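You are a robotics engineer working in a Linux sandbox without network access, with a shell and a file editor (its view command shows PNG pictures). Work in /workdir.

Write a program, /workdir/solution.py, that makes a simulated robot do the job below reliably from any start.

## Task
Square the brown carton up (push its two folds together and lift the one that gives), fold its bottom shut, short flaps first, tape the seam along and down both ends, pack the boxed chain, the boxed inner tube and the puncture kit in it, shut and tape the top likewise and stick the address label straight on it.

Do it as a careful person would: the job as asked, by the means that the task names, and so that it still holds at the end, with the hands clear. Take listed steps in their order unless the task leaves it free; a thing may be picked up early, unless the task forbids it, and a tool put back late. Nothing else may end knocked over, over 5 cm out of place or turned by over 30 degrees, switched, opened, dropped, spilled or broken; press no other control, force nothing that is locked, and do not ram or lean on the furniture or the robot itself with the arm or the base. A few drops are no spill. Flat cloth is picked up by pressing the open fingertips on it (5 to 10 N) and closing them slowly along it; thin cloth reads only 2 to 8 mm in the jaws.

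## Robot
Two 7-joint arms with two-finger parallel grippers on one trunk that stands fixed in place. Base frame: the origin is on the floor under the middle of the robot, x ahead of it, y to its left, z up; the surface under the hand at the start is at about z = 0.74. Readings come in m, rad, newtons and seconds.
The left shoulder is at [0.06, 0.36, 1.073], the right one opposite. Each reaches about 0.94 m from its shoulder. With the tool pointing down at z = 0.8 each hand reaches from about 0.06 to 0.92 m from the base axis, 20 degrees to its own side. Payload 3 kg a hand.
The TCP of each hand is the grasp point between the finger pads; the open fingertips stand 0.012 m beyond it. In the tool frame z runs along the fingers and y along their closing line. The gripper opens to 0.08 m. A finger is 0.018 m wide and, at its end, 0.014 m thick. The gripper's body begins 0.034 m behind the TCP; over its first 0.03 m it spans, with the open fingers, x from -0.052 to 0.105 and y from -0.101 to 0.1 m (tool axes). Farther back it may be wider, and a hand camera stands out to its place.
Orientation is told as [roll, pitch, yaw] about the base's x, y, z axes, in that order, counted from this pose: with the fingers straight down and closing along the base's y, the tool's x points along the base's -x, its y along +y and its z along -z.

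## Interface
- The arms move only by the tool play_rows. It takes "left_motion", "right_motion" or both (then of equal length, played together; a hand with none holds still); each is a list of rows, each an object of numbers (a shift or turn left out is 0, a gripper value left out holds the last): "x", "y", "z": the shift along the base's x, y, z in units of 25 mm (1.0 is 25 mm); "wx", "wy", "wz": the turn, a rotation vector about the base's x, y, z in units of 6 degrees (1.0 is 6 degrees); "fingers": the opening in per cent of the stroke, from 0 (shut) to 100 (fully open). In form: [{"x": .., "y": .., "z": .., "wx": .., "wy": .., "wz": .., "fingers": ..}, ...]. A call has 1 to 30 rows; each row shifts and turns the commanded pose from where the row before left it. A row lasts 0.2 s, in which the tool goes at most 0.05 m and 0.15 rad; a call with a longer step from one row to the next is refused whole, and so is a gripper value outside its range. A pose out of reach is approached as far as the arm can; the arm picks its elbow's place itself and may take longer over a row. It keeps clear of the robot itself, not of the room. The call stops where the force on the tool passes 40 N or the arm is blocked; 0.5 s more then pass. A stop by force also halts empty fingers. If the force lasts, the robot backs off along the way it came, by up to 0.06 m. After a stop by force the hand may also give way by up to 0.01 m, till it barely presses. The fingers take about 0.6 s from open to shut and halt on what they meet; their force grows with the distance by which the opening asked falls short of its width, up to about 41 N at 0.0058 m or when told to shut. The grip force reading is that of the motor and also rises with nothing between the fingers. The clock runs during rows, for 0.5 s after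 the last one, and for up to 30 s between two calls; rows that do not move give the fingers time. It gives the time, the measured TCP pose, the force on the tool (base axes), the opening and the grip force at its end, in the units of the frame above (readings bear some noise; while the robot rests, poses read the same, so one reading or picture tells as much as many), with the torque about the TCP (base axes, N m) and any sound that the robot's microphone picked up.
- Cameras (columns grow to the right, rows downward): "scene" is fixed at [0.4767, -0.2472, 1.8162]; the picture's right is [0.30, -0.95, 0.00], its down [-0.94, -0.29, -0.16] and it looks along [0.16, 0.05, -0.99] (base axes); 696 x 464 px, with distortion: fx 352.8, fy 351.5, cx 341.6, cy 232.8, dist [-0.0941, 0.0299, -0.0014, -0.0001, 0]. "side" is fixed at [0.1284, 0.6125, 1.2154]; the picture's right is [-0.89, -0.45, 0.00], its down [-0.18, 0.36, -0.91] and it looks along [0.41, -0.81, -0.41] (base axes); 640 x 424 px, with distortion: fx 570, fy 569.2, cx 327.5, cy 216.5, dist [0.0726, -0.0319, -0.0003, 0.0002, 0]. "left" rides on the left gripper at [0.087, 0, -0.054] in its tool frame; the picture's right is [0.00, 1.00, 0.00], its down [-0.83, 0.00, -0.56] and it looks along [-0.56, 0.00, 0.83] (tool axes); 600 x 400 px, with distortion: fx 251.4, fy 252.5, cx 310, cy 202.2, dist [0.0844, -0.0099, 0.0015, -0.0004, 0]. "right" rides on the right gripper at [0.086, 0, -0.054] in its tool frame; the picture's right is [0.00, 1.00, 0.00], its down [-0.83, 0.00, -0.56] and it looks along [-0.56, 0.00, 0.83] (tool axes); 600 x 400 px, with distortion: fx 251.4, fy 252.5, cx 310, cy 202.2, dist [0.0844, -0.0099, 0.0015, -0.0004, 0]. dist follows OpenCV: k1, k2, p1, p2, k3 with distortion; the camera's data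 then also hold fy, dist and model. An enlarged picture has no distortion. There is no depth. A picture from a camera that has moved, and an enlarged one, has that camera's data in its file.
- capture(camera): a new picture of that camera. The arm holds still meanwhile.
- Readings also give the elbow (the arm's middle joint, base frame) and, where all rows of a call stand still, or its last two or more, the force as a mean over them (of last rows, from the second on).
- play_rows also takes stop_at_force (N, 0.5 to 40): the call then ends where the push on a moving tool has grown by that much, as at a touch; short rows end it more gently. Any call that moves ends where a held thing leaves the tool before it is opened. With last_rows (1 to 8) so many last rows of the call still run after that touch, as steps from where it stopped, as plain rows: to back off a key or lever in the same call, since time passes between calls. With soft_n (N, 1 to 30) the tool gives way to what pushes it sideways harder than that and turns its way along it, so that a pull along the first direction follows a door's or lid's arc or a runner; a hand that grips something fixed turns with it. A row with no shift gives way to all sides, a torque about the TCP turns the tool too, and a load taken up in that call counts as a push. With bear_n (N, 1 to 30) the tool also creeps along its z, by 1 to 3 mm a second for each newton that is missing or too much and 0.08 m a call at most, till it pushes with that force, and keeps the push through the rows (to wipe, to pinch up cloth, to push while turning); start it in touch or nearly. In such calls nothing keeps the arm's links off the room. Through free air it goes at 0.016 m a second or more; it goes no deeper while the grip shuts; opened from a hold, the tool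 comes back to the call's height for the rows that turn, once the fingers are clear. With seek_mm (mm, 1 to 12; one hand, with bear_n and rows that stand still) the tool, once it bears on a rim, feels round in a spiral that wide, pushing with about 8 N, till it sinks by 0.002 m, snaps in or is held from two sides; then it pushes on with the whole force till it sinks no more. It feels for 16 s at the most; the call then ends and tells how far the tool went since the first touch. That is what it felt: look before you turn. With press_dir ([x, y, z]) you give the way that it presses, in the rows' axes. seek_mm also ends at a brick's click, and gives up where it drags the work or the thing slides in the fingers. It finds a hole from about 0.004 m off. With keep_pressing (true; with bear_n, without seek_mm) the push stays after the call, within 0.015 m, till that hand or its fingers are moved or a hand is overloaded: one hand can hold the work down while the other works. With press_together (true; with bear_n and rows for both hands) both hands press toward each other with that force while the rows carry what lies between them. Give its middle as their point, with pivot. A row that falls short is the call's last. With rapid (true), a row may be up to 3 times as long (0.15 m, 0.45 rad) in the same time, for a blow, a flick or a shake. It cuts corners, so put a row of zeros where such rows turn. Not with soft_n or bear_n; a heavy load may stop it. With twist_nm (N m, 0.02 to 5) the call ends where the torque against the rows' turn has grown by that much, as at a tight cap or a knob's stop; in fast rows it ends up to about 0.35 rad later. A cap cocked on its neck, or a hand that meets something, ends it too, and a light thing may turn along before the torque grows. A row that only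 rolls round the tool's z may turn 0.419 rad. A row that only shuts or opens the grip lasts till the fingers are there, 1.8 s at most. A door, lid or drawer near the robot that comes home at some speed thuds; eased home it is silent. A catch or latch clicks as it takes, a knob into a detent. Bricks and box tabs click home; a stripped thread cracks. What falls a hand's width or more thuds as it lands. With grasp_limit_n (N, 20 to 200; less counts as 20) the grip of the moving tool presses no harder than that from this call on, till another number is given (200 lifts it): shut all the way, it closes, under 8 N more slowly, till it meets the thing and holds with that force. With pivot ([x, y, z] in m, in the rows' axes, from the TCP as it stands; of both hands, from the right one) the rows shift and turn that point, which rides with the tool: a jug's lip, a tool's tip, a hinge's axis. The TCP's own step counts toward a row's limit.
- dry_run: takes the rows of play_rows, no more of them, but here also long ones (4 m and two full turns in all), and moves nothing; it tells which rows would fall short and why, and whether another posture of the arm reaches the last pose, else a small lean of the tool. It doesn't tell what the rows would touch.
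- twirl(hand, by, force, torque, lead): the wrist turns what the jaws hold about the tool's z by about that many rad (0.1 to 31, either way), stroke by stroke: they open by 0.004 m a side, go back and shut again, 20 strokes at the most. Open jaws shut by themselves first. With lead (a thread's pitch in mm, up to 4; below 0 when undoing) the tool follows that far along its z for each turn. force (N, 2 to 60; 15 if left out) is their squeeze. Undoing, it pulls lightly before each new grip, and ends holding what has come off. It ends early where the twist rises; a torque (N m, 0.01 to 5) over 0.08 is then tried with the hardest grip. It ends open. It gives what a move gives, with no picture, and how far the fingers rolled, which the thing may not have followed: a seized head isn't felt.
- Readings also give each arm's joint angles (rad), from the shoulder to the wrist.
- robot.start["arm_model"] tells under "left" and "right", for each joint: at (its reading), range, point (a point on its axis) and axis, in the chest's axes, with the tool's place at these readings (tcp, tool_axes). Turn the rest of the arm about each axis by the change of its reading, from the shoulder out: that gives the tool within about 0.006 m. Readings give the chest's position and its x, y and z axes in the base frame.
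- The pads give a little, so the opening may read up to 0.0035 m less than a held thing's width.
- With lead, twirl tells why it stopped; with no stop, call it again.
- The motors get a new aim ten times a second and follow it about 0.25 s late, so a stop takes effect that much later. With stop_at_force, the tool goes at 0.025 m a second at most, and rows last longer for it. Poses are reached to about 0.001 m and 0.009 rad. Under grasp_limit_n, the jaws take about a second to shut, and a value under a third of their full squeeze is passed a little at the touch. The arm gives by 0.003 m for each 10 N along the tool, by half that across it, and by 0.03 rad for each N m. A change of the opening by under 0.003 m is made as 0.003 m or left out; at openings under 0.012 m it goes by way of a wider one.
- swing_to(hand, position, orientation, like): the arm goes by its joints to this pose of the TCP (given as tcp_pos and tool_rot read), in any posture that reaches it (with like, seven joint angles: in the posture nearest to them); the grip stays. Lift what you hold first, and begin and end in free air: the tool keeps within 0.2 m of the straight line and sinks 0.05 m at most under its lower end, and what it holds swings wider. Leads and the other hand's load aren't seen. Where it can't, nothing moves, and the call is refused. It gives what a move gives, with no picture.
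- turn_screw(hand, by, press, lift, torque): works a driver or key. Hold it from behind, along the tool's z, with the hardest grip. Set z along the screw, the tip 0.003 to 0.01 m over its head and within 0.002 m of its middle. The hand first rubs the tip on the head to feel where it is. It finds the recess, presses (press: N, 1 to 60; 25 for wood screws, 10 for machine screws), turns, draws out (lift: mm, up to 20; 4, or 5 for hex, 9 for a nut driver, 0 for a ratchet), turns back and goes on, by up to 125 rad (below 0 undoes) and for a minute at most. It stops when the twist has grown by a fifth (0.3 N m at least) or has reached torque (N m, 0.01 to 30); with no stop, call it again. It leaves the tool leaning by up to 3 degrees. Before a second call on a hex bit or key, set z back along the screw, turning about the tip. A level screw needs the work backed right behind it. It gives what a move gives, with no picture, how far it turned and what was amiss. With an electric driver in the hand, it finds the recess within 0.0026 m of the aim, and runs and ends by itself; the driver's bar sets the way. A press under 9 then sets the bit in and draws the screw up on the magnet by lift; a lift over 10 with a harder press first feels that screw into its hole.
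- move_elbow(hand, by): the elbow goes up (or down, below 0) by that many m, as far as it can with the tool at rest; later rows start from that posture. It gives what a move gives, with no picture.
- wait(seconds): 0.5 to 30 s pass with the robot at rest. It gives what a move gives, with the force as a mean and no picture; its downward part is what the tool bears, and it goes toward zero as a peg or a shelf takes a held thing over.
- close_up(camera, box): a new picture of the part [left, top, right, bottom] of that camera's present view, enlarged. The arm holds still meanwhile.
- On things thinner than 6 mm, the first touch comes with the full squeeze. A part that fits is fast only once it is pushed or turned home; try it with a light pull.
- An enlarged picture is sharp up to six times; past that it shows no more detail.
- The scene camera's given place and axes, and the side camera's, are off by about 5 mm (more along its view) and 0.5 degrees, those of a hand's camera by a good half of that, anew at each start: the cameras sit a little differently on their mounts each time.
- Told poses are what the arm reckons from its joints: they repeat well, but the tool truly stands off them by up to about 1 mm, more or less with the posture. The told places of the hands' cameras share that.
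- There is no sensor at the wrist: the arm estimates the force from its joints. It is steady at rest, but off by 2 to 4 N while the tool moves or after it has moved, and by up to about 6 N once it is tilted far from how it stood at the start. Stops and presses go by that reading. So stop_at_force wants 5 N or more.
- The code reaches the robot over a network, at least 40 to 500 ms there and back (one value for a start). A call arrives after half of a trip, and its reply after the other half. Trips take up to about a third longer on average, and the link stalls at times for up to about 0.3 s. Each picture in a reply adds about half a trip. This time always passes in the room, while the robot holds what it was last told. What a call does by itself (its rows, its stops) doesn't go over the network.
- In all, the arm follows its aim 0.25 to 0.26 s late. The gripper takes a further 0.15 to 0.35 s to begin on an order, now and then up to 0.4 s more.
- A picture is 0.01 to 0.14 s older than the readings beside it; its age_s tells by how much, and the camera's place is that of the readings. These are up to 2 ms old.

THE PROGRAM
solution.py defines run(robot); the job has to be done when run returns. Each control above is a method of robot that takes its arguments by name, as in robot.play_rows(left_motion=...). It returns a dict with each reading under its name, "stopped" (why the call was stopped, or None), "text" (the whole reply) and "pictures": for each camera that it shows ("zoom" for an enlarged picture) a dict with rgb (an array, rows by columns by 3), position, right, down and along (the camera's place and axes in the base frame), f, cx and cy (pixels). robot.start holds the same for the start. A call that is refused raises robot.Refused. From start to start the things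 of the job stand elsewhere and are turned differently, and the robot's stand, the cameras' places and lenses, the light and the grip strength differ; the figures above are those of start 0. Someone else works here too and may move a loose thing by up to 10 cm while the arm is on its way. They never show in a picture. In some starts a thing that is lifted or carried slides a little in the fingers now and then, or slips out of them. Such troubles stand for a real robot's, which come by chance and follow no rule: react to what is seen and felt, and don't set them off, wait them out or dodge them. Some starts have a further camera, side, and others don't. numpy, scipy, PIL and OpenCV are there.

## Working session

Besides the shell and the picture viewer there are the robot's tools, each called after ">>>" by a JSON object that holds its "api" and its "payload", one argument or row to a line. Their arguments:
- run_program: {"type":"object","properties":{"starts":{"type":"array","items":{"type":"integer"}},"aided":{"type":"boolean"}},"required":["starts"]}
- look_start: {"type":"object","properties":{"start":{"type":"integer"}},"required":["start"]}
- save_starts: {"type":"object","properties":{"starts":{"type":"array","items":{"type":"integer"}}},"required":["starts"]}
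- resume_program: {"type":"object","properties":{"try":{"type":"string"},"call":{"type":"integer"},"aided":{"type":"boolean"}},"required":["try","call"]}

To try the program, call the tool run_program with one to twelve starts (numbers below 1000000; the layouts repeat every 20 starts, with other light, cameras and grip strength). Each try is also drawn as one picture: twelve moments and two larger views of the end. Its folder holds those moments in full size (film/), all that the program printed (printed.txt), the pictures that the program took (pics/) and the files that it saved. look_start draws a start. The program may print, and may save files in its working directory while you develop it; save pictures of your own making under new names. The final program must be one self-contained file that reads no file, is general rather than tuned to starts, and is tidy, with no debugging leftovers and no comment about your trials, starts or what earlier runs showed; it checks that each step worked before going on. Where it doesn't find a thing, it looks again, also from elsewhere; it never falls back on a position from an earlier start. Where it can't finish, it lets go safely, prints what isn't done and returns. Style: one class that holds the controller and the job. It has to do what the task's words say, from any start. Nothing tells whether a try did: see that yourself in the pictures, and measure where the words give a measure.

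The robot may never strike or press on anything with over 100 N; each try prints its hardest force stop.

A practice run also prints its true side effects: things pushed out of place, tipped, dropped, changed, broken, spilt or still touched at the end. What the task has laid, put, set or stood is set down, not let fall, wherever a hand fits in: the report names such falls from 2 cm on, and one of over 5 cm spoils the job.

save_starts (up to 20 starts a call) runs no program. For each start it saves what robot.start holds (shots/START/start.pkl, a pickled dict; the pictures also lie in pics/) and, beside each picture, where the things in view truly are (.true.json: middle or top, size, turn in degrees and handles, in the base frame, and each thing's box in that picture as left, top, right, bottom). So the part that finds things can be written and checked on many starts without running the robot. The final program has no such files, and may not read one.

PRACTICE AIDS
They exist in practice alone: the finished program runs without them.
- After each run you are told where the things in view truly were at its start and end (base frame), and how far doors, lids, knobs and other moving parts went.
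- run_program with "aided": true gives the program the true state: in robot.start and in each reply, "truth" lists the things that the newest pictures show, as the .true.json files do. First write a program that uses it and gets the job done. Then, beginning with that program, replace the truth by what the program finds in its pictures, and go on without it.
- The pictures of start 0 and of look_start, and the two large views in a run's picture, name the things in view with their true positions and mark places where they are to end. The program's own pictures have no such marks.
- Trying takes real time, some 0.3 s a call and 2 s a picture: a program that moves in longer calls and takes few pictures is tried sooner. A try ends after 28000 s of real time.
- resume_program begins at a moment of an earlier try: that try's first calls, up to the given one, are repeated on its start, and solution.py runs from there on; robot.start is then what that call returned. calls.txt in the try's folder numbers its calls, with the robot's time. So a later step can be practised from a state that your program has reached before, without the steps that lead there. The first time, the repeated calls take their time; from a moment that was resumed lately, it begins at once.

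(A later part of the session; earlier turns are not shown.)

```bash
cd /workdir; cat src/a_paths.py
```

```text
# A key maps hands to (TCP position, tool axes, opening); a path is a list of keys.

def both(make):
    return {hand: make(side) for hand, side in SIDE.items()}


def raised(key, height):
    return {hand: (position + Z * height, *rest) for hand, (position, *rest) in key.items()}


def lookout(target, bearing, radius=0.25, height=0.28):
    """A hand pose whose camera looks at a point, which it sees clear of the fingers."""
    axes = down(bearing - 180) @ rot(Y, 26 - math.degrees(math.atan2(radius, height)))
    return target + rot(Z, bearing) @ vec(radius, 0, height) - axes @ CAMERA, axes, STROKE


def parked(hand):
    return {hand: (vec(0.38, {"left": 0.38, "right": -0.6}[hand], 1.08), down(-60 * SIDE[hand]), STROKE)}


def other(hand):
    return "right" if hand == "left" else "left"


def dragging(half):
    """Fingertips on the walls of the flat carton."""
    return both(lambda s: (*tip(vec(0, s * half, 0.012), flank(s, 8)), 0.048))


def at_folds(left, right):
    """The fingertips' inner edges at the height of the flat carton's two hinges."""
    spots = {1: vec(0, left, FOLD_HEIGHT), -1: vec(0, right, FOLD_HEIGHT + 0.005)}
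    return both(lambda s: (*tip(spots[s], flank(s, 6 + 2 * s), -0.009), 0.048))


def squaring(fold=FOLDS / 2, span=FOLDS, effort=1.0):
    """Paths that start the fold that gives, bend the carton well past square and ease it back."""
    def key(angle, roll, shift):
        squeeze = np.interp(angle, (2, 4, 6, 8, 10, 15, 25, 50), (*vec(10, 15, 17, 17, 14) * effort, 6, 3, 0)) / 1000
        left = vec(0, fold - shift, FOLD_HEIGHT + 0.22 * sin(roll))
        diagonal = rot(X, roll) @ vec(0, -0.22 - 0.15 * cos(angle), 0.15 * sin(angle))
        right = left + diagonal + unit(diagonal) * (span - FOLDS - squeeze)
        return {"left": (*tip(left, flank(1, max(8, angle - roll - 45)), -0.009), 0.048),
                "right": (*tip(right, flank(-1, min(4 + angle / 5, 8)), -0.009), 0.048)}

    start = [key(a, 0, max(0, a - 10) / 3000) for a in (2, 4, 6, 8, 10, 15, 25)]
    bend = [key(a, np.interp(a, (25, 50, 90, 135), (0, 5, 22, 47)), np.interp(a, (25, 135), (0.005, 0.11)))
            for a in range(30, 136, 5)]
    ease = [key(a, np.interp(a, (90, 135), (9, 47)), np.interp(a, (90, 135), (0.09, 0.11))) for a in range(130, 89, -5)]
    away = {"left": vec(0, 0.015, 0.02), "right": vec(0, -0.04, 0)}
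    return start, bend, ease + [{hand: (p + away[hand], *rest) for hand, (p, *rest) in ease[-1].items()}]


def clamping(centre, half, lean, swing):
    """The fingertips of both hands on the two sides of a thing."""
    return both(lambda s: (*tip(centre + s * half * Y, flank(s, lean, swing), -0.009), 0.056))


def carrying(stance, swing, spare, lift=0.0):
    """The fingertips of both hands on the long walls of the standing carton."""
    return clamping(Z * (HINGE[stance] - 0.02 + lift), (WIDTH + BOARD) / 2 + spare, 22, swing)


def tumbling(size, grip, lean, swing, by, squeeze, shift=0.0):
    """Paths that come up to a box, squeeze it, turn it a quarter about y, set it down and let go."""
    def key(angle, lift, spare):
        centre = vec(shift * angle / by, 0, (size[2] * cos(angle) + size[0] * abs(sin(angle))) / 2 + lift)
        return clamping(centre + rot(Y, angle) @ grip, size[1] / 2 + spare, lean, swing - angle)

    return ([key(0, 0.02, 0.022), key(0, 0, 0.015)], [key(0, 0, -squeeze)],
            [key(a, 0.012, -squeeze) for a in np.linspace(0, by, 10)], [key(by, 0, -squeeze)], [key(by, 0, 0.022)])


def standing_up(swing, skew=0.0):
    """The lying carton goes onto its top flaps."""
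    size = 2 * FLAP + WALL - 0.002, LENGTH + BOARD, WIDTH + BOARD
    return tumbling(size, vec(0, 0.035 * sin(skew), 0.035), 45, swing, 90, 0.0045)


def turning_over():
    """The carton goes from its top flaps onto one end, and from there onto its bottom."""
    length, width, height = LENGTH + BOARD, WIDTH + BOARD, HINGE["inverted"] + BOARD / 2
    return (tumbling((length, width, height), vec(0, 0, 0.0375), 41, -62, -90, 0.0075),
            tumbling((height, width, length), vec(-0.0095, 0, 0), 41, -65, -90, 0.0075, 0.03))


def short_fold(stance, angle, radius, spare=0.0, across=False):
    """One finger of each upright hand on a short flap: the left at -x, the right at +x.

    Unless the carton lies across the robot, each hand keeps to its own side, to let the other arm pass.
    """
    def pose(s):
        along, normal = vec(s * sin(angle), 0, cos(angle)), vec(-s * cos(angle), 0, sin(angle))
        hinge = vec(-s * LENGTH / 2, 0 if across else s * 0.028, HINGE[stance] - BOARD)
        point = hinge + along * radius + normal * (0.002 + spare)
        lean, finger = rot(Y, -s * 6), np.interp(angle, (90, 105), (0.054, 0.04))
        return (*tip(point - lean @ X * s * finger, lean @ down(90 if across else -90 * s)), STROKE)

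    return both(pose)


def long_fold(stance, angle, radius=0.055, spare=0.0, outward=False):
    """The fingertips of each hand on the outside of a long flap, or on its inside to bend it outward."""
    def pose(s):
        lean = np.interp(-angle, (0, 40, 90), (22, 15, 8)) if outward else np.interp(angle, (-40, 0), (40, 32))
        axes, hinge = flank(s, lean), vec(0, s * WIDTH / 2, HINGE[stance])
        along, normal = vec(0, -s * sin(angle), cos(angle)), vec(0, s * cos(angle), sin(angle)) * (-1 if outward else 1)
        if angle <= -lean and not outward:
            return hinge + along * 0.075 + normal * 0.002 + axes @ vec(0.009 + spare, 0, 0.003), axes, STROKE
        thickness = 0.009 * (abs(normal @ axes[:, 0]) + abs(normal @ axes[:, 2]))
        return hinge + along * radius + normal * (0.002 + thickness + spare) - axes[:, 2] * 0.003, axes, STROKE

    return both(pose)


def splaying():
    """Paths that bend the long top flaps far outward, and leave them again."""
    arc = ((0, 0.06), (10, 0.06), (20, 0.06), (35, 0.055), (50, 0.055), (65, 0.055), (80, 0.05), (95, 0.05),
           (110, 0.05), (125, 0.05), (135, 0.05))
    return ([long_fold("upright", 0, r, 0.008, True) for r in (0.11, 0.06)]
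            + [long_fold("upright", -a, r, 0, True) for a, r in arc],
            [long_fold("upright", -a, 0.05, 0.005, True) for a in (120, 105, 90, 75, 60)])


def scooping(hand):
    """A hand gets under a splayed long flap and brings it up and over; the left one may push the carton aside."""
    position, axes, opening = long_fold("upright", -85, spare={"left": 0.008, "right": 0.024}[hand])[hand]
    return ([{hand: (position - axes[:, 2] * back + Z * up, axes, opening)}
             for back, up in ((0.05, 0.06), (0.05, 0), (0, 0))]
            + [{hand: long_fold("upright", a)[hand]} for a in (-80, -65, -50, -40, -25, -10, 0, 15, 30, 45, 60)])


def holding(x, y, height, axes, opening=STROKE):
    """The outer edges of the fingertips at a point."""
    return (*tip(vec(x, y, height), axes, 0.009), opening)


def gun_hold(sag):
    """The tool's axes in the frame of a gun that has turned so far in the jaws."""
    return down(0) @ rot(Y, -sag)


def taping(stance, sag=0.0, twist=17.0, slide=0.0):
    """The gun's paths: up the far end, over its edge, along the seam, round and down the near end, the cut, away.

    At last it comes forward again, where the wrist can level it without turning over.
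    sag and slide tell how far the gun has turned in the jaws and slid out of them.
    A station is the roller's place, the gun's pitch and how far the hand rolls on beyond that:
    the handle then wedges between the jaws, which is what presses the roller on an end wall.
    On the upright carton the tails stop half way down, where those of the bottom begin.
    """
    def key(x, z, pitch, roll=0.0):
        roller, axes = vec(x, 0, HINGE[stance] + BOARD / 2 + z), rot(Y, pitch) @ np.column_stack([-Z, X, -Y])
        grip = roller + axes @ (GUN_GRIP - GUN_ROLLER - X * slide)
        return {"right": (grip, rot(Y, roll) @ axes @ gun_hold(sag), None)}

    def path(*stations):
        return [key(*station) for station in stations]

    wall, back = (LENGTH + BOARD) / 2 + 0.012, -0.7 * twist
    start, end = (-0.054, -0.054) if stance == "inverted" else (-0.042, -0.041)
    return SimpleNamespace(
        far_end=path((wall + 0.022, 0.04, 0), (wall + 0.016, start, 0), (wall - 0.004, start, 0)),
        rise=path((wall, start, 0, twist), (wall, -0.004, 0, twist)),
        corner=path((wall, -0.006, 0), (wall, 0, 0), (0.124, 0.009, 0), (0.119, 0.0145, 0), (0.112, 0.0145, 0)),
        landing=path((0.112, 0.0145, 0), (0.106, 0.0145, 0), (0.104, 0.008, 0)),
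        first_half=path((0.104, 0.008, 0), (0, 0.008, 0)),
        second_half=path(*((-0.108 * part, 0.008 - 0.0025 * part, -58 * part) for part in np.linspace(0, 1, 13))),
        rounding=path((-0.111, 0.015, -59), (-0.127, 0.014, -62), (-0.136, 0.004, -66), (-0.136, -0.007, -66)),
        descent=path((0.003 - wall, -0.011, -66), (0.001 - wall, 0.0012 * back - 0.011, -66, back),
                     (0.001 - wall, end, -66, back)),
        cut=path(*((-wall - gap, end, pitch, back)
                   for gap, pitch in ((0, -54), (0.001, -42), (0.003, -36), (0.005, -30), (0.007, -24)))),
        away=path((-0.18, end, -30, back), (-0.18, 0.04, -25)),
        forward=path((0.06, 0.06, 0)))


def lowering(name, hand):
    """Where a hand lets go of a thing in the carton: the chain at the near end, the others stacked in the middle."""
    x, floor, roll = {CHAIN: (-0.035, 0.008, 28), TUBE: (0.001, 0.005, 0), KIT: (0.001, 0.05, 0)}[name]
    _, width, height = GOODS[name]
    z = floor + (height - 0.002) * cos(roll) + width / 2 * sin(roll)
    return {hand: (vec(x, 0, z), rot(Y, roll) @ down(-90 * SIDE[hand]) @ rot(Y, 15), None)}


def grasping(name, hand, yaw, floor=TRAY_FLOOR):
    """The open jaws round the top of a thing that is to be packed."""
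    _, width, height = GOODS[name]
    return {hand: (Z * (floor + height - 0.002), down(yaw) @ rot(Y, 15), min(width + 0.018, 0.062))}


def pinching_ends(opening):
    """The jaws of both hands round the short flaps of the upright carton."""
    return both(lambda s: (vec(-s * LENGTH / 2, s * 0.038, 0.152), flank(s, 14), opening))


def label_hand(point, pitch, opening=None):
    """The right hand with its jaws one above the other, pointing along +x and down."""
    return {"right": (point, rot(Y, -pitch) @ down(90), opening)}


def peeling(height=LABEL_HEIGHT):
    """The way of the jaws round the label's free end, which the lower pad then lifts along its arc."""
    edge = vec(-LABEL[0] / 2, 0, height)
    return [label_hand(edge + vec(x, 0, z), 45, opening) for x, z, opening in
            ((-0.0177, 0.0297, 0.04), (0.0035, 0.0085, 0.04), (0.009, 0.006, 0.026), (0.009, 0.016, 0.026),
             (0.0125, 0.0255, 0.026))]


def laying(top):
    """The label's far end touches first; then the hand sinks and lays the rest down."""
    far = vec(0.05, -0.036, top)
    return [label_hand(far + vec(-back, 0, up), pitch) for back, up, pitch in
            ((0.088, 0.12, 35), (0.086, 0.07, 35), (0.094, 0.05, 45), (0.102, 0.022, 55))]


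def work(boxes, *parts, errand=None, overhang=0.03):
    """What a piece of work asks of the carton's place.

    parts are (path, rough posture); an errand is a path in the base frame that must pass the carton.
    """
    hands = [box for path, _ in parts for key in path for p, axes, opening in key.values()
             for box in hand_boxes((p, axes), STROKE if opening is None else opening)]
    points = outline(hands + boxes, 0.012, 0)[0]
    points = points[np.argsort(points[:, 2])]
    points = points[np.unique(np.round(points[:, :2] / 0.012), axis=0, return_index=True)[1]]
    visitors = [box for key in errand or () for p, axes, _ in key.values() for box in hand_boxes((p, axes), STROKE)]
    wrists = [[key[hand][0] - 0.25 * key[hand][1][:, 2] for hand in SIDE]
              for path, _ in parts for key in path if len(key) > 1]
    return SimpleNamespace(parts=parts, wrists=np.reshape(wrists, (-1, 2, 3)), low=points[points[:, 2] < 0.1],
                           carton=outline(boxes, 0.015)[0], visitors=visitors, overhang=overhang)
```

```bash
cd /workdir; sed -n 1,400p src/e_job.py
```

```text
    # ------------------------------------------------------------------- looking

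    def photos(self, hands=SIDE):
        return [self.develop(hand, self.call("capture", camera=hand)["pictures"][hand]) for hand in hands]

    def watch(self, turn=0):
        """Pictures of the carton from its two sides."""
        target = origin(self.place) + Z * CEILING[self.stance] / 2.2
        self.travel(both(lambda s: lookout(target, 25 + turn + 90 * s)), slack=0.1)
        return self.photos()

    def match_carton(self, views, stance, guess, angles, free, reach):
        """Fit the carton's place and the free ones of its angles; gives place, angles and quality."""
        def quality(index, value):
            trial = np.where(np.arange(5) == index, value, angles)
            return self.score(views, shape(carton_boxes(stance, trial)), place[None], 0.001, others)[0]

        others, angles = self.obstacles(), angles.copy()
        place, best = self.fit(views, shape(carton_boxes(stance, angles)), guess, reach, 5 + 170 * reach, others)
        for spans in ((45, 45, 45, 45, 24), (6, 6, 6, 6, 3))[:2 * bool(free)]:
            for index in free:
                values = angles[index] + np.linspace(-1, 1, 7 + spans[index] // 3) * spans[index]
                angles[index] = max(values, key=lambda v: quality(index, v) - 0.0002 * abs(v - angles[index]))
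            place, best = self.fit(views, shape(carton_boxes(stance, angles)), place, 0.005, 2, others)
        return place, angles, best

    def find_carton(self, *free):
        """Measure the carton, which may also be as it formerly was. free are the angles that may have changed."""
        states = [(self.stance, self.place, self.angles)] + [self.former] * bool(self.former)
        for turn in (0, -35, 30):
            views, fits = self.watch(turn), []
            for reach in (0.018, 0.13):
                fits += [(state[0], *self.match_carton(views, *state, free, reach)) for state in states]
                stance, place, angles, quality = max(fits, key=lambda fit: fit[3])
                if quality > 1.3 * CARTON_FIT and (abs(place - self.place) < (0.009, 0.009, 4)).all():
                    break
            if quality > CARTON_FIT:
                self.stance, self.place, self.angles, self.former = stance, place, angles, None
                return views
        raise Failure("the carton is not to be seen")

    def expect(self, stance, place, angles):
        """Note how the carton should be after the next move; the next look decides whether it is."""
        self.former = self.stance, self.place, self.angles
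        self.stance, self.place, self.angles = stance, place, vec(*angles)

    def locate(self, name, hand, bearings=(None, 180, 250, 110)):
        """Find a thing from where the hand is, or else from elsewhere; tells whether it has moved."""
        before = self.things[name]
        for bearing in bearings:
            if bearing is not None:
                self.travel({hand: lookout(origin(before), -SIDE[hand] * bearing, 0.12, 0.34)}, slack=0.1)
            place = self.recognise(name, self.photos([hand]), before)
            if place is not None:
                self.things[name] = place
                return bearing is not None or apart(place, before) > 0.015
        raise Failure(f"the {name} is not to be seen")

    def search(self, name):
        """Find a thing that may have fallen out of a hand: near where it should be, or anywhere on the table."""
        hand = "left" if self.things[name][1] > 0 else "right"
        self.travel(parked(other(hand)))
        try:
            self.locate(name, hand, (180, 250))
        except Failure:
            place = self.recognise(name, self.look_round(), self.things[name])
            if place is None:
                raise
            self.things[name] = place
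            self.travel(parked("left") | parked("right"))

    def stays(self, name, place, hands):
        """Whether the hands, from where they are, still see a thing in its place."""
        seen = self.recognise(name, self.photos(hands), place)
        return seen is not None and apart(seen, place) < 0.009

    def look_round(self, aside=0.0):
        """Pictures of the whole table from several viewpoints."""
        def viewpoint(x, y, z, yaw, tilt):
            def pose(s):
                axes = down(-s * yaw) @ rot(Y, tilt)
                return vec(x - aside, s * (y + aside) - 0.13, z) - axes @ CAMERA, axes, STROKE
            return both(pose)

        views = []
        for spot in ((0.60, 0.29, 1.15, 0, 34), (0.64, 0.36, 1.10, 80, 34),
                     (0.73, 0.29, 1.12, 150, 15), (0.56, 0.36, 1.05, 90, 0)):
            self.travel(viewpoint(*spot), slack=0.1)
            views += self.photos()
        return views

    def survey(self, attempt):
        """Look over the table, check the cameras against each other and find all the things."""
        views = self.look_round(0.04 * attempt)
        if not self.calibrate(views):
            raise Failure("the pictures have too little in common")
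        self.read_table(views)
        self.things = {}
        for name in (KIT, TUBE, CHAIN, TRAY_NAME, GUN, LABEL_NAME, FLAT):
            goods = [self.things[n] for n in GOODS if n in self.things]
            hint = vec(self.edge + 0.2, {GUN: -0.5, LABEL_NAME: -0.3, FLAT: -0.15}.get(name, 0.2), -90 * (name == GUN))
            place = self.recognise(name, views, np.mean(goods, 0) if goods and name in (*GOODS, TRAY_NAME) else hint)
            if place is None:
                raise Failure(f"the {name} is not to be seen")
            self.things[name] = place
        self.place, self.gun_home = self.things.pop(FLAT), self.things[GUN]

    # ----------------------------------------------------------- moving the carton

    def bring(self, goal, hands, **options):
        """Move hands that have hold of the carton so that it comes to another place."""
        hold = {hand: (*seen_from(self.place, self.aim[hand]), None) for hand in hands}
        path = [key_at(place, hold) for place in np.linspace(self.place, goal, 7)]
        self.move(path[:1] * 3 * ("bear_n" in options) + path[1:], **options)
        self.place = vec(*goal)

    def drag(self, goal):
        """Slide the flat carton under the fingertips; where only one hand reaches it, without turning it."""
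        key, aside = dragging(0.115), {}
        if self.joint_margin([key], BESIDE, self.place[None])[0] < 0.05:
            hand = "left" if self.place[1] > 0 else "right"
            key, aside, goal = {hand: dragging(0)[hand]}, parked(other(hand)), vec(*goal[:2], self.place[2])
        self.travel(key_at(self.place, raised(key, 0.018)) | aside)
        self.move([key], self.place, 0.006)
        self.bring(goal, key, speed=0.008, turn=0.04, bear_n=7)

    def pinch_and_carry(self, goal, key):
        """Carry the open carton by its upright flaps."""
        self.travel(key_at(self.place, raised(key, 0.045)) | ({} if "left" in key else parked("left")))
        self.gently([key], self.place)
        self.grip(key, 0)
        if any(abs(self.gap(hand) - BOARD) > 0.003 for hand in key):
            raise Failure("a flap was missed")
        self.step({hand: Z * 0.008 for hand in key})
        self.bring(goal, key, speed=0.015)
        self.step({hand: Z * -0.0075 for hand in key}, speed=0.004)
        self.grip(key, 0.04)

    def squeeze(self, path):
        """Close both hands on the carton and make sure that they bear on it."""
        before = self.force("left") - self.force("right")
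        self.move(path, self.place, 0.005)
        if (self.force("left") - self.force("right") - before) @ rot(Z, self.place[2]) @ Y < 6:
            raise Failure("the hands found no hold on the carton")

    def clamp_and_carry(self, goal):
        """Carry the carton between the fingertips of both hands, if they can reach it; tells whether it did."""
        def margin(swing):
            path = [carrying(self.stance, swing, 0.02, 0.04), carrying(self.stance, swing, 0)]
            return min(0.3, *self.joint_margin(path, BESIDE, np.array([self.place, goal])))

        swing = max((-5, 3, 11, 19), key=margin)
        if margin(swing) < 0:
            return False
        key = functools.partial(carrying, self.stance, swing)
        self.travel(key(0.02, 0.04), self.place)
        self.gently([key(0.02)], self.place)
        self.squeeze([key(-0.006)])
        self.move([key(-0.006, 0.01)], self.place, 0.006)
        self.bring(goal, SIDE, speed=0.015, turn=0.06)
        self.move([key(-0.006), key(0.025)], self.place, 0.005)
        return True

    def carry(self, goal):
        """Take the carton elsewhere in the way that its state allows, and look at it; tells whether it could."""
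        if self.stance == FLAT:
            self.drag(goal)
            self.find_flat()
            return True
        if self.stance == "upright" and max(self.angles[:2]) < 20:
            self.pinch_and_carry(goal, pinching_ends(0.04))
        elif self.stance == "inverted" and max(self.angles[2:4]) < 20:
            side = 1 if self.place[2] < -50 else -1
            self.pinch_and_carry(goal - (0, 0, 180 * (side > 0)),
                                 {"right": (vec(0, side * WIDTH / 2, 0.228), down(90 + 90 * side), 0.04)})
            self.place[2] = wrap(self.place[2], 0, 180)
        elif not self.clamp_and_carry(goal):
            return False
        self.find_carton()
        return True

    def make_room(self, *jobs):
        """Move the carton if its place does not suit the next piece of work; gives the best way to do that work."""
        for _ in range(4):
            rating = self.rate(jobs[0], self.place[None])[0] if abs(self.place[2]) < 50 else -9
            if rating > 0.15:
                break
            goal = self.best_place(jobs)
            if self.rate(jobs[0], goal[None])[0] < rating + 0.2 or not self.carry(goal):
                break
        if self.rate(jobs[0], self.place[None])[0] < -0.4:
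            raise Failure("there is no room to work")
        return self.best_way(jobs[0])

    def best_way(self, job):
        return max(job, key=lambda way: self.rate(job[way], self.place[None])[0]) if isinstance(job, dict) else None

    def tumble(self, paths, stance, shift=0.0, spin=0.0):
        """Turn the carton by a quarter between both hands."""
        approach, squeeze, turn, land, release = paths
        if self.stance == stance:
            return
        place = self.place
        self.travel(approach[0], place)
        self.move(approach[1:], place)
        self.squeeze(squeeze)
        self.expect(stance, shifted(place, shift, 0, spin), (90 * (stance == "on end"),) * 4 + (0,))
        self.move(turn, place, 0.015, 0.08)
        self.move(land, place, 0.004)
        self.move(release, place, 0.008)
        self.find_carton(4)
        if self.stance != stance:
            raise Failure("the carton did not turn")

    # ------------------------------------------------------------------- the job

    def find_flat(self):
        for height in (0.15, 0.26):
            self.travel(raised(at_folds(0.15, -0.15), height), self.place, slack=0.1)
            place = self.recognise(FLAT, self.photos(), self.place)
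            if place is not None:
                self.place = place
                return
        raise Failure("the flat carton is not to be seen")

    def square_up(self, attempt):
        """Push the two folds together, lift the one that gives, and bend the walls past square."""
        fold, gun = FOLDS / 2, [placed(self.things[GUN], box) for box in SOLIDS[GUN]]
        if distance(spread(self.place[None], SHAPES[FLAT].points), gun).min() < 0.04:
            self.take_gun(0.012)
            self.put_down("right", self.gun_home - (0, 0.06, 0))
        beside = at_folds(fold + 0.007, -fold - 0.007)
        for last_look in (False, True):
            self.find_flat()
            self.make_room(self.squaring_ways())
            self.travel(raised(beside, 0.04), self.place)
            if last_look or self.stays(FLAT, self.place, SIDE):
                break
        self.gently([beside], self.place)
        self.move([at_folds(fold - 0.001, -fold - 0.007)], self.place, 0.004)
        if not self.move([{"right": at_folds(0, 0.015 - fold)["right"]}], self.place, 0.002, stop_at_force=8):
            raise Failure("the folds were not between the hands")
        poses = (seen_from(self.place, self.pose(hand)) for hand in SIDE)
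        left, right = ((position + axes @ vec(-0.009, 0, 0.012))[1] for position, axes in poses)
        start, bend, ease = squaring(left, left - right, 1 + attempt / 5)
        self.move(start + bend, self.place, 0.01, 0.06)
        self.pause(4)
        self.move(ease, self.place, 0.01, 0.06)
        self.expect("lying", shifted(self.place, 0, left - fold - 0.025), (0, 0, 0, 0, -9))
        self.find_carton(4)
        if self.stance == FLAT or abs(self.angles[4]) > 25:
            raise Failure("the carton did not stay open")

    def stand_up(self, attempt):
        self.tumble(standing_up(self.best_way(self.standing_ways()), self.angles[4]), "inverted", spin=-90)

    def fold_short_flaps(self, attempt):
        """Bend the short flaps well in, so that they stay near the level."""
        bottom = self.stance == "inverted"
        if not bottom:
            self.make_room(*self.closing_jobs())
        fold = functools.partial(short_fold, self.stance, across=self.place[2] < -50)
        arc = [(0, 0.05), (15, 0.05), (30, 0.05), (45, 0.04), (60, 0.04), (75, 0.032), (90, 0.032), (105, 0.032),
               (120, 0.032), (135, 0.036)] + [(144, 0.039), (153, 0.04)] * bottom
        self.travel(fold(0, 0.1, 0.012), self.place)
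        self.move([fold(0, 0.05, 0.012)] + [fold(a, r) for a, r in arc], self.place)
        self.pause(9)
        self.move([fold(a, 0.03, 0.005) for a in range(arc[-1][0] - 15, 59, -15)], self.place)
        self.angles[:2] = 92 if bottom else 80
        self.find_carton(0, 1)
        if min(self.angles[:2]) < (83 if bottom else 65):
            raise Failure("the short flaps did not stay in")

    def set_long_flaps(self, arc):
        """Press the long flaps shut, so that they stay half way."""
        self.move([long_fold(self.stance, a, r) for a, r in arc], self.place)
        self.pause(9)
        self.move([long_fold(self.stance, a, 0.05, 0.005) for a in (75, 60, 45, 30)], self.place)
        self.angles[:4] = (92, 92, 51, 51) if self.stance == "inverted" else (88, 88, 37, 37)
        self.find_carton(2, 3)
        if min(self.angles[2:4]) < 27:
            raise Failure("the long flaps did not stay in")

    def fold_long_bottom_flaps(self, attempt):
        self.make_room(self.taping_job("inverted"), self.turning_job())
        self.travel(long_fold("inverted", 0, 0.11, 0.02), self.place)
        self.move([long_fold("inverted", 0, 0.055, 0.015)], self.place)
        self.set_long_flaps([(0, 0.055), (15, 0.055), (30, 0.052), (45, 0.052), (60, 0.05), (75, 0.05), (85, 0.05),
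                             (92, 0.05)])

    def fold_long_top_flaps(self, attempt):
        """The right hand holds the short flaps down till the left long flap lies over them."""
        def hold(height):
            return {"right": holding(0, -0.05, height, flank(-1, 18))}

        left, right = scooping("left"), scooping("right")
        self.travel(left[0] | hold(0.17), self.place)
        self.move([left[1] | hold(0.12), left[2] | hold(0.089)] + left[3:], self.place)
        self.move([hold(0.16)] + right[:2], self.place, 0.025)
        self.move(right[2:], self.place)
        self.set_long_flaps([(75, 0.05), (85, 0.05), (93, 0.05)])

    def take(self, name, key, width, limit, lift=0.04):
        """Pick a thing up, unless it is seen to have been moved while the hand came down; tells whether it did."""
        (hand, (position, axes, _)), = key.items()
        for last_look in (False, True):
            self.move([raised(key, 0.15)], self.things[name], 0.03)
            if self.locate(name, hand):
                return False
            self.move([raised(key, 0.035)], self.things[name], 0.025)
            if last_look or self.stays(name, self.things[name], [hand]):
                break
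        if self.move([key], self.things[name], stop_at_force=9) and self.pose(hand)[0][2] > TABLE + position[2] + 0.004:
            raise Failure(f"the fingers found no room beside the {name}")
        self.grip([hand], 0, limit)
        if abs(self.gap(hand) - width + 0.001) > 0.005:
            raise Failure(f"the {name} was missed")
        self.load[hand] = name, (position, axes)
        self.step({hand: Z * lift})
        return True

    def take_gun(self, lift):
        grasp = {"right": (GUN_GRIP, down(0), 0.05)}
        for _ in range(4):
            self.travel(raised(grasp, 0.15), self.things[GUN])
            if self.take(GUN, grasp, 0.023, 30, lift):
                return
        raise Failure("the tape gun does not stay in its place")

    def put_down(self, hand, place):
        """Set down what a hand holds."""
        name, (position, axes) = self.load[hand]
        key, self.things[name] = {hand: (position, axes, None)}, place
        if np.linalg.norm(self.pose(hand)[0] - placed(place, key[hand])[0]) > 0.11:
            self.travel(raised(key, 0.03), place, speed=0.035)
        self.move([raised(key, 0.012)], place)
        self.move([raised(key, -0.006)], place, 0.004, stop_at_force=6)
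        self.grip([hand], self.gap(hand) + 0.02)
        del self.load[hand]
        self.step({hand: Z * 0.06}, speed=0.025)

    def return_gun(self, attempt):
        """See that the gun lies in its old place, and put it there if not."""
        if attempt:
            self.search(GUN)
        for _ in range(3):
            self.travel({"right": (GUN_GRIP + Z * 0.15, down(0), 0.05)}, self.things[GUN])
            self.locate(GUN, "right")
            if apart(self.things[GUN], self.gun_home) < 0.03:
                return
            self.make_room(work(carton_boxes(self.stance, self.angles), errand=self.gun_errand()), self.after_taping())
            self.travel(parked("left"))
            self.take_gun(0.015)
            self.put_down("right", self.gun_home)
        raise Failure("the tape gun is not back in its place")

    def measure_sag(self, otherwise):
        """See how far the gun has turned in the jaws, from where the edges of its handle meet in the picture."""
        if abs(self.gap("right") - 0.022) > 0.006:
            raise Failure("the tape gun has slipped")
        view, = self.photos(["right"])
        rows, edges, misfit = np.arange(20, 240, 4), [], 0.0
        light = np.log(cv2.GaussianBlur(view.rgb, (0, 0), 1.5)[rows] + 12.0)
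        reddening = np.gradient(light[..., 0] - light[..., 1], axis=1)[:, 40:-40]
        for columns in (reddening.argmax(1) + 40, reddening.argmin(1) + 40):
            slope, offset = siegelslopes(columns, rows)
            edges.append(vec(-1, slope, offset))
            misfit = max(misfit, np.median(abs(slope * rows + offset - columns)))
        way = self.pose("right")[1].T @ view.axes @ np.linalg.solve(view.lens, np.cross(*edges))
        sag = math.degrees(math.atan(-way[2] / way[0]))
        if misfit > 4 or not -8 < sag < GUN_SAG:
            sag = otherwise
        elif sag < 1.5:                                # its weight turns it one way only: this is the picture's noise
            sag = 0.0
        self.load["right"] = GUN, (GUN_GRIP, gun_hold(sag))
        return sag

    def roller_lag(self):
        """How far the gun's roller stays behind where it was sent, along the carton's axes."""
        _, (grip, hold) = self.load["right"]
        there, sent = (p + axes @ hold.T @ (GUN_ROLLER - grip) for p, axes in (self.pose("right"), self.aim["right"]))
        return (there - sent) @ rot(Z, self.place[2])

    def feel_far_wall(self, path):
        """Touch the far end with the roller; gives the carton's place as felt."""
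        place = self.place
        self.move(path[:2], place, 0.02)
        for _ in range(4):
            self.move(path[2:], place, 0.005)
            lag = self.roller_lag()[0]
            place = shifted(place, max(lag, 0) - 0.005)
            if lag > 0.002:
                return place
        raise Failure("the gun found no wall")

    def round_near_edge(self, path, place):
        """Bring the roller round the near edge, farther out if it hangs on it; gives the carton's place as felt."""
        for _ in range(3):
            self.move(path, place, 0.006, 0.06)
            if self.roller_lag()[2] < 0.002:
```

```bash
cd /workdir; sed -n 400,700p src/e_job.py
```

```text
            if self.roller_lag()[2] < 0.002:
                return place
            place = shifted(place, -0.006)
        raise Failure("the gun hangs on the near edge")

    def run_tape(self, attempt):
        """Run the tape up the far end, along the seam and down the near end, while the left hand holds the flaps."""
        def bridge(height, opening=None, aside=(0, 0)):
            return {"left": holding(aside[0] - 0.06, aside[1], top + height, rot(Y, -30) @ down(0), opening)}

        def steady(y, height):
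            return {"left": holding(0, y, top + height, flank(1, 40))}

        stance, top = self.stance, HINGE[self.stance] + BOARD / 2
        self.make_room(self.taping_job(stance), self.after_taping())
        self.travel(key_at(self.place, bridge(0.08, STROKE)) | parked("right"))
        self.move([bridge(0.03, STROKE), bridge(-0.005, 0.062)], self.place, 0.008)
        self.take_gun(0.04)
        self.travel(taping(stance).far_end[0], self.place, top + 0.02, 0.025)
        self.lift_elbow("right")

        sag = self.measure_sag(GUN_SAG)
        twist = np.interp(self.now["right_gripper_force"], (16, 20, 30), (22, 17, 8)) + 2 * attempt
        slide = 0.0004 * (twist - 3)
        place = self.feel_far_wall(taping(stance, sag).far_end)
        self.move(taping(stance, sag, twist).rise, place, 0.005, 0.06)
        place = shifted(place, -0.002)
        self.move(taping(stance, sag, twist, slide).corner, place, 0.005, 0.06)
        sag = self.measure_sag(sag)
        self.move(taping(stance, sag, twist, slide).landing, place, 0.005, 0.06)
        slide += np.clip(self.roller_lag()[2] - 0.004, -0.005, 0.01)

        paths = taping(stance, sag, twist, slide)
        self.expect(stance, self.place, (90, 90, 90, 90, self.angles[4]))
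        self.move(paths.first_half, place, 0.009)
        self.move([bridge(0.03)], place, 0.01)
        self.move([bridge(0.06, aside=(-0.03, 0.17)), steady(0.17, 0.05), steady(0.06, 0.02)], place, 0.035, 0.14)
        self.move([steady(0.06, -0.006)], place, 0.006)
        self.move(paths.second_half, place, 0.012, 0.09)
        place = self.round_near_edge(paths.rounding, place)
        self.move(paths.descent, place, 0.005, 0.06)

        cuts = self.cuts
        for keys in (paths.cut[:2], *([key] for key in paths.cut[2:])):
            if self.cuts == cuts:
                self.move(keys, place, 0.006, 0.06)
        self.move(paths.away, place, 0.02)
        self.move([steady(0.06, 0.03), steady(0.2, 0.13)], place, 0.025)
        self.move(paths.forward, place, 0.03, slack=0.1)
        self.put_down("right", self.gun_home)

    def after_taping(self):
        return self.turning_job() if self.stance == "inverted" else self.labelling_job()

    def is_taped(self):
        """Whether the tape shows all along the seam and well down both ends."""
        return self.tape_contrast(self.find_carton() + self.look_at_ends()).min() > 0.15

    def tape(self, attempt):
        if not (attempt and self.is_taped()):
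            if attempt:
                self.search(GUN)
            self.run_tape(attempt)
            if not self.is_taped():
                raise Failure("the tape does not cover the seam and both ends")
        self.angles[:4] = 90

    def look_at_ends(self):
        middle, along = origin(self.place) + Z * (HINGE[self.stance] - 0.02), rot(Z, self.place[2]) @ X * LENGTH / 2
        self.travel({"left": lookout(middle - along, 145, 0.18, 0.22),
                     "right": lookout(middle + along, -55, 0.16, 0.17)}, slack=0.1)
        return self.photos()

    def band_contrast(self, view, line):
        """For each point of a line on the carton, how much the colour there differs from that on both sides of it."""
        points = line[:, None] + np.outer(np.linspace(-0.06, 0.06, 61), Y)
        rgb, seen = self.sample(view, spread(self.place[None], points.reshape(-1, 3)).reshape(points.shape))
        warmth = cv2.blur(np.log((rgb[..., 0] + 8.0) / (rgb[..., 2] + 8.0)), (3, 1))
        shifts = [(np.minimum(abs(warmth[:, i - 6] - warmth[:, i - 18]), abs(warmth[:, i + 6] - warmth[:, i + 18]))
                   * seen[:, i - 18:i + 19].all(1)) for i in range(20, 41)]
        return max(shifts, key=np.sum)

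    def tape_contrast(self, views):
        """How plainly the tape shows at points of the seam and the ends; the last two views are of the ends."""
        top, end = HINGE[self.stance] + BOARD / 2, (LENGTH + BOARD) / 2
        seam = np.array([(x, 0, top) for x in np.linspace(-0.095, 0.095, 20)])
        tails = [self.band_contrast(view, np.array([(s * end, 0, top - z) for z in (0.018, 0.024, 0.03)]))
                 for s, view in zip((-1, 1), views[-2:])]
        return np.concatenate([np.max([self.band_contrast(view, seam) for view in views], axis=0), *tails])

    def turn_onto_end(self, attempt):
        if self.stance == "inverted":
            self.make_room(self.turning_job())
        self.tumble(turning_over()[0], "on end")

    def turn_upright(self, attempt):
        self.tumble(turning_over()[1], "upright", 0.03)

    def closing_jobs(self):
        """The work after packing; folding the first long flap may push the carton aside."""
        return self.shutting_job(), self.taping_job("upright"), self.labelling_job(), self.labelling_job(-0.015)

    def packing_jobs(self):
        return (*(self.packing_ways(name) for name in GOODS if name in self.things), *self.closing_jobs())

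    def splay(self, attempt):
        """Bend the long top flaps outward, so that a hand fits into the carton."""
        self.make_room(self.splaying_job(), *self.packing_jobs())
        out, back = splaying()
        self.travel(out[0], self.place)
        self.move(out[1:], self.place)
        self.pause(9)
        self.move(back, self.place)
        self.angles[2:4] = -79
        self.find_carton(2, 3)
        if max(self.angles[2:4]) > -66:
            raise Failure("the long flaps did not stay out")

    def is_packed(self, name):
        """Whether a thing left the hand at the carton and is to be seen in it, on its floor or on another thing."""
        def within(points, margin):
            inner = vec(LENGTH - BOARD, WIDTH - BOARD, 1) / 2 + margin
            return distance(points, [placed(self.place, (np.zeros(3), EYE, inner))]).max() < 0

        if not within(origin(self.things[name]), 0.12):
            return False
        views = self.find_carton()
        walls = [placed(self.place, box) for box in carton_boxes(self.stance, self.angles)]
        for reach, floor, x in itertools.product((0.025, 0.06), (0.006, 0.05), (0, -0.06)):
            thing = shape(goods_boxes(name, floor), colour=SHAPES[name].colour)
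            place, quality = self.fit(views, thing, shifted(self.place, x, 0, 90), reach, 600 * reach, walls)
            if quality > PACKED_FIT[name] and within(spread(place[None], thing.points), 0.008):
                return True
        return False

    def pack(self, name, attempt):
        if not (attempt and self.is_packed(name)):
            if attempt:
                self.search(name)
            self.put_in(name)
            if not self.is_packed(name):
                raise Failure(f"the {name} is not in the carton")
        del self.things[name]

    def put_in(self, name):
        for _ in range(4):
            hand, yaw = self.make_room(*self.packing_jobs())
            grasp, goal = grasping(name, hand, yaw), lowering(name, hand)
            self.travel(key_at(self.things[name], raised(grasp, 0.15)) | parked(other(hand)))
            if self.take(name, grasp, GOODS[name][1], 25):
                break
        else:
            raise Failure(f"the {name} does not stay in its place")
        self.travel(raised(goal, 0.08), self.place, speed=0.035)
        self.move([raised(goal, 0.025)], self.place, 0.015)
        self.move([goal], self.place, 0.005, stop_at_force=9)
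        self.grip([hand], GOODS[name][1] + 0.009)
        self.unload(hand)
        self.step({hand: Z * 0.04}, speed=0.01)
        if name == CHAIN:
            self.clear_middle(hand)

    def clear_middle(self, hand):
        """Open the fingers in the middle of the carton, which clears it for the other things."""
        key = {hand: (vec(0.002, 0, 0.033), lowering(TUBE, hand)[hand][1], 0)}
        self.travel(raised(key, 0.03), self.place)
        self.gently([key], self.place)
        for opening in (0.03, 0.045, 0.062, 0.045):
            self.grip([hand], opening)

    def lay_label(self):
        """Peel the label off the feeder and lay it on the carton."""
        top, peel = HINGE["upright"] + BOARD / 2, peeling()
        self.make_room(self.labelling_job())
        target = origin(self.things[LABEL_NAME]) + Z * LABEL_HEIGHT
        self.travel({"right": lookout(target, 200, 0.08, 0.22)} | parked("left"), ceiling=0.13, slack=0.1)
        self.locate(LABEL_NAME, "right")
        self.swing("right", placed(self.things[LABEL_NAME], raised(peel[0], 0.16)["right"]), WITH_LABEL)
        self.move(peel[:1], self.things[LABEL_NAME], 0.025)
        self.move(peel[1:], self.things[LABEL_NAME], 0.006)
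        self.grip(["right"], 0)
        if self.gap("right") > 0.003:
            raise Failure("the fingers did not shut on the label")
        self.move([{"right": (peel[-1]["right"][0] + shift, peel[-1]["right"][1], None)}
                   for shift in (Z * 0.02, vec(0.01, 0, 0.06), vec(0.01, 0, 0.13))], self.things[LABEL_NAME], 0.008)
        lay = laying(top)
        self.move(lay[:1], self.place, 0.025)
        self.move(lay[1:], self.place, 0.005)
        self.grip(["right"], 0.012)
        position, axes, _ = lay[-1]["right"]
        self.move([{"right": (position + shift, axes, None)} for shift in ((-0.015, 0, 0.001), (-0.04, 0, 0.003))],
                  self.place, 0.005)
        self.step({"right": Z * 0.17}, speed=0.03)
        self.swing("right", placed(self.place, (vec(0, -0.1, 0.28), down(60))), BESIDE)

    def find_label(self):
        """The label's place on the carton, or None."""
        views = self.find_carton()
        thing = shape(label_boxes(HINGE["upright"] + BOARD / 2), colour=SHAPES[LABEL_NAME].colour)
        label, quality = self.fit(views, thing, shifted(self.place, -0.007, -0.036), 0.04, 15)
        return label if quality > 0.3 else None

    def stick_label(self, attempt):
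        top, label = HINGE["upright"] + BOARD / 2, self.find_label() if attempt else None
        if label is None:
            self.lay_label()
            label = self.find_label()
        if label is None:
            raise Failure("the label does not lie on the carton")
        dabs = [{"right": (vec(x, 0, top + z), down(wrap(label[2], 105, 180) - label[2]), 0.03)}
                for x in (0.04, 0, -0.04) for z in (0.022, 0.0095, 0.0095, 0.022)]
        self.travel(key_at(label, dabs[0]) | parked("left"), ceiling=0.13)
        self.move(dabs[1:], label, 0.006)
        label = self.find_label()
        if label is None or abs(wrap(label[2] - self.place[2], 0, 180)) > 8:
            raise Failure("the label is not straight on the carton")
        self.travel(parked("left") | parked("right"))

    def let_go(self):
        """Put down what the hands hold and take them clear of the work."""
        anyhow = functools.partial(contextlib.suppress, Failure, self.robot.Refused)
        self.aim = {hand: self.pose(hand) for hand in SIDE}
        for hand in SIDE:
            if self.gap(hand) < 0.01:
                self.unload(hand)
            for _ in range(3):
                if hand in self.load:
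                    with anyhow():
                        self.put_down(hand, self.things[self.load[hand][0]])
            if hand in self.load:
                with anyhow():
                    self.step({hand: Z * (TABLE - self.pose(hand)[0][2])}, slack=0.1, stop_at_force=6)
            if hand in self.load or self.gap(hand) < 0.03:
                self.unload(hand)
                self.grip([hand], min(STROKE, self.gap(hand) + 0.025))
        for _ in range(3):
            with anyhow():
                self.step({hand: self.pose(hand)[1] @ vec(0.01, 0, -0.015) + Z * 0.01 for hand in SIDE}, slack=0.1)
                return self.travel(parked("left") | parked("right"), ceiling=CEILING["inverted"], slack=0.1)

    def steps(self):
        return [("find the things", self.survey),
                ("square the carton up", self.square_up),
                ("stand it on its top", self.stand_up),
                ("fold the short bottom flaps", self.fold_short_flaps),
                ("fold the long bottom flaps", self.fold_long_bottom_flaps),
                ("tape the bottom", self.tape),
                ("put the tape gun aside", self.return_gun),
                ("turn it onto its end", self.turn_onto_end),
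                ("turn it upright", self.turn_upright),
                ("open the top", self.splay),
                *((f"pack the {name}", functools.partial(self.pack, name)) for name in GOODS),
                ("fold the short top flaps", self.fold_short_flaps),
                ("fold the long top flaps", self.fold_long_top_flaps),
                ("tape the top", self.tape),
                ("put the tape gun back", self.return_gun),
                ("stick the label on", self.stick_label)]

    def perform(self, step):
        """Do a step; after a failure, take the hands clear, look again and try anew, twice with more effort."""
        for attempt in range(ATTEMPTS):
            try:
                return step(min(attempt, 2))
            except (Failure, self.robot.Refused):
                self.let_go()
                if attempt == ATTEMPTS - 1:
                    raise
                if self.stance in HINGE and not self.former and min(self.angles[2:4]) < 90:
                    self.find_carton(0, 1, 2, 3)
                elif self.stance != FLAT:
                    self.find_carton()

    def run(self):
        steps = self.steps()
        for number, (what, step) in enumerate(steps):
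            try:
                self.perform(step)
            except (Failure, self.robot.Refused) as trouble:
                if step != self.return_gun:
                    print(f"Stopped, since {trouble}. Not done: " + "; ".join(rest for rest, _ in steps[number:]) + ".")
                    return
                print(f"Not done, since {trouble}: {what}.")
        print("The carton is packed, taped and labelled.")


def run(robot):
    CartonPacker(robot).run()
```

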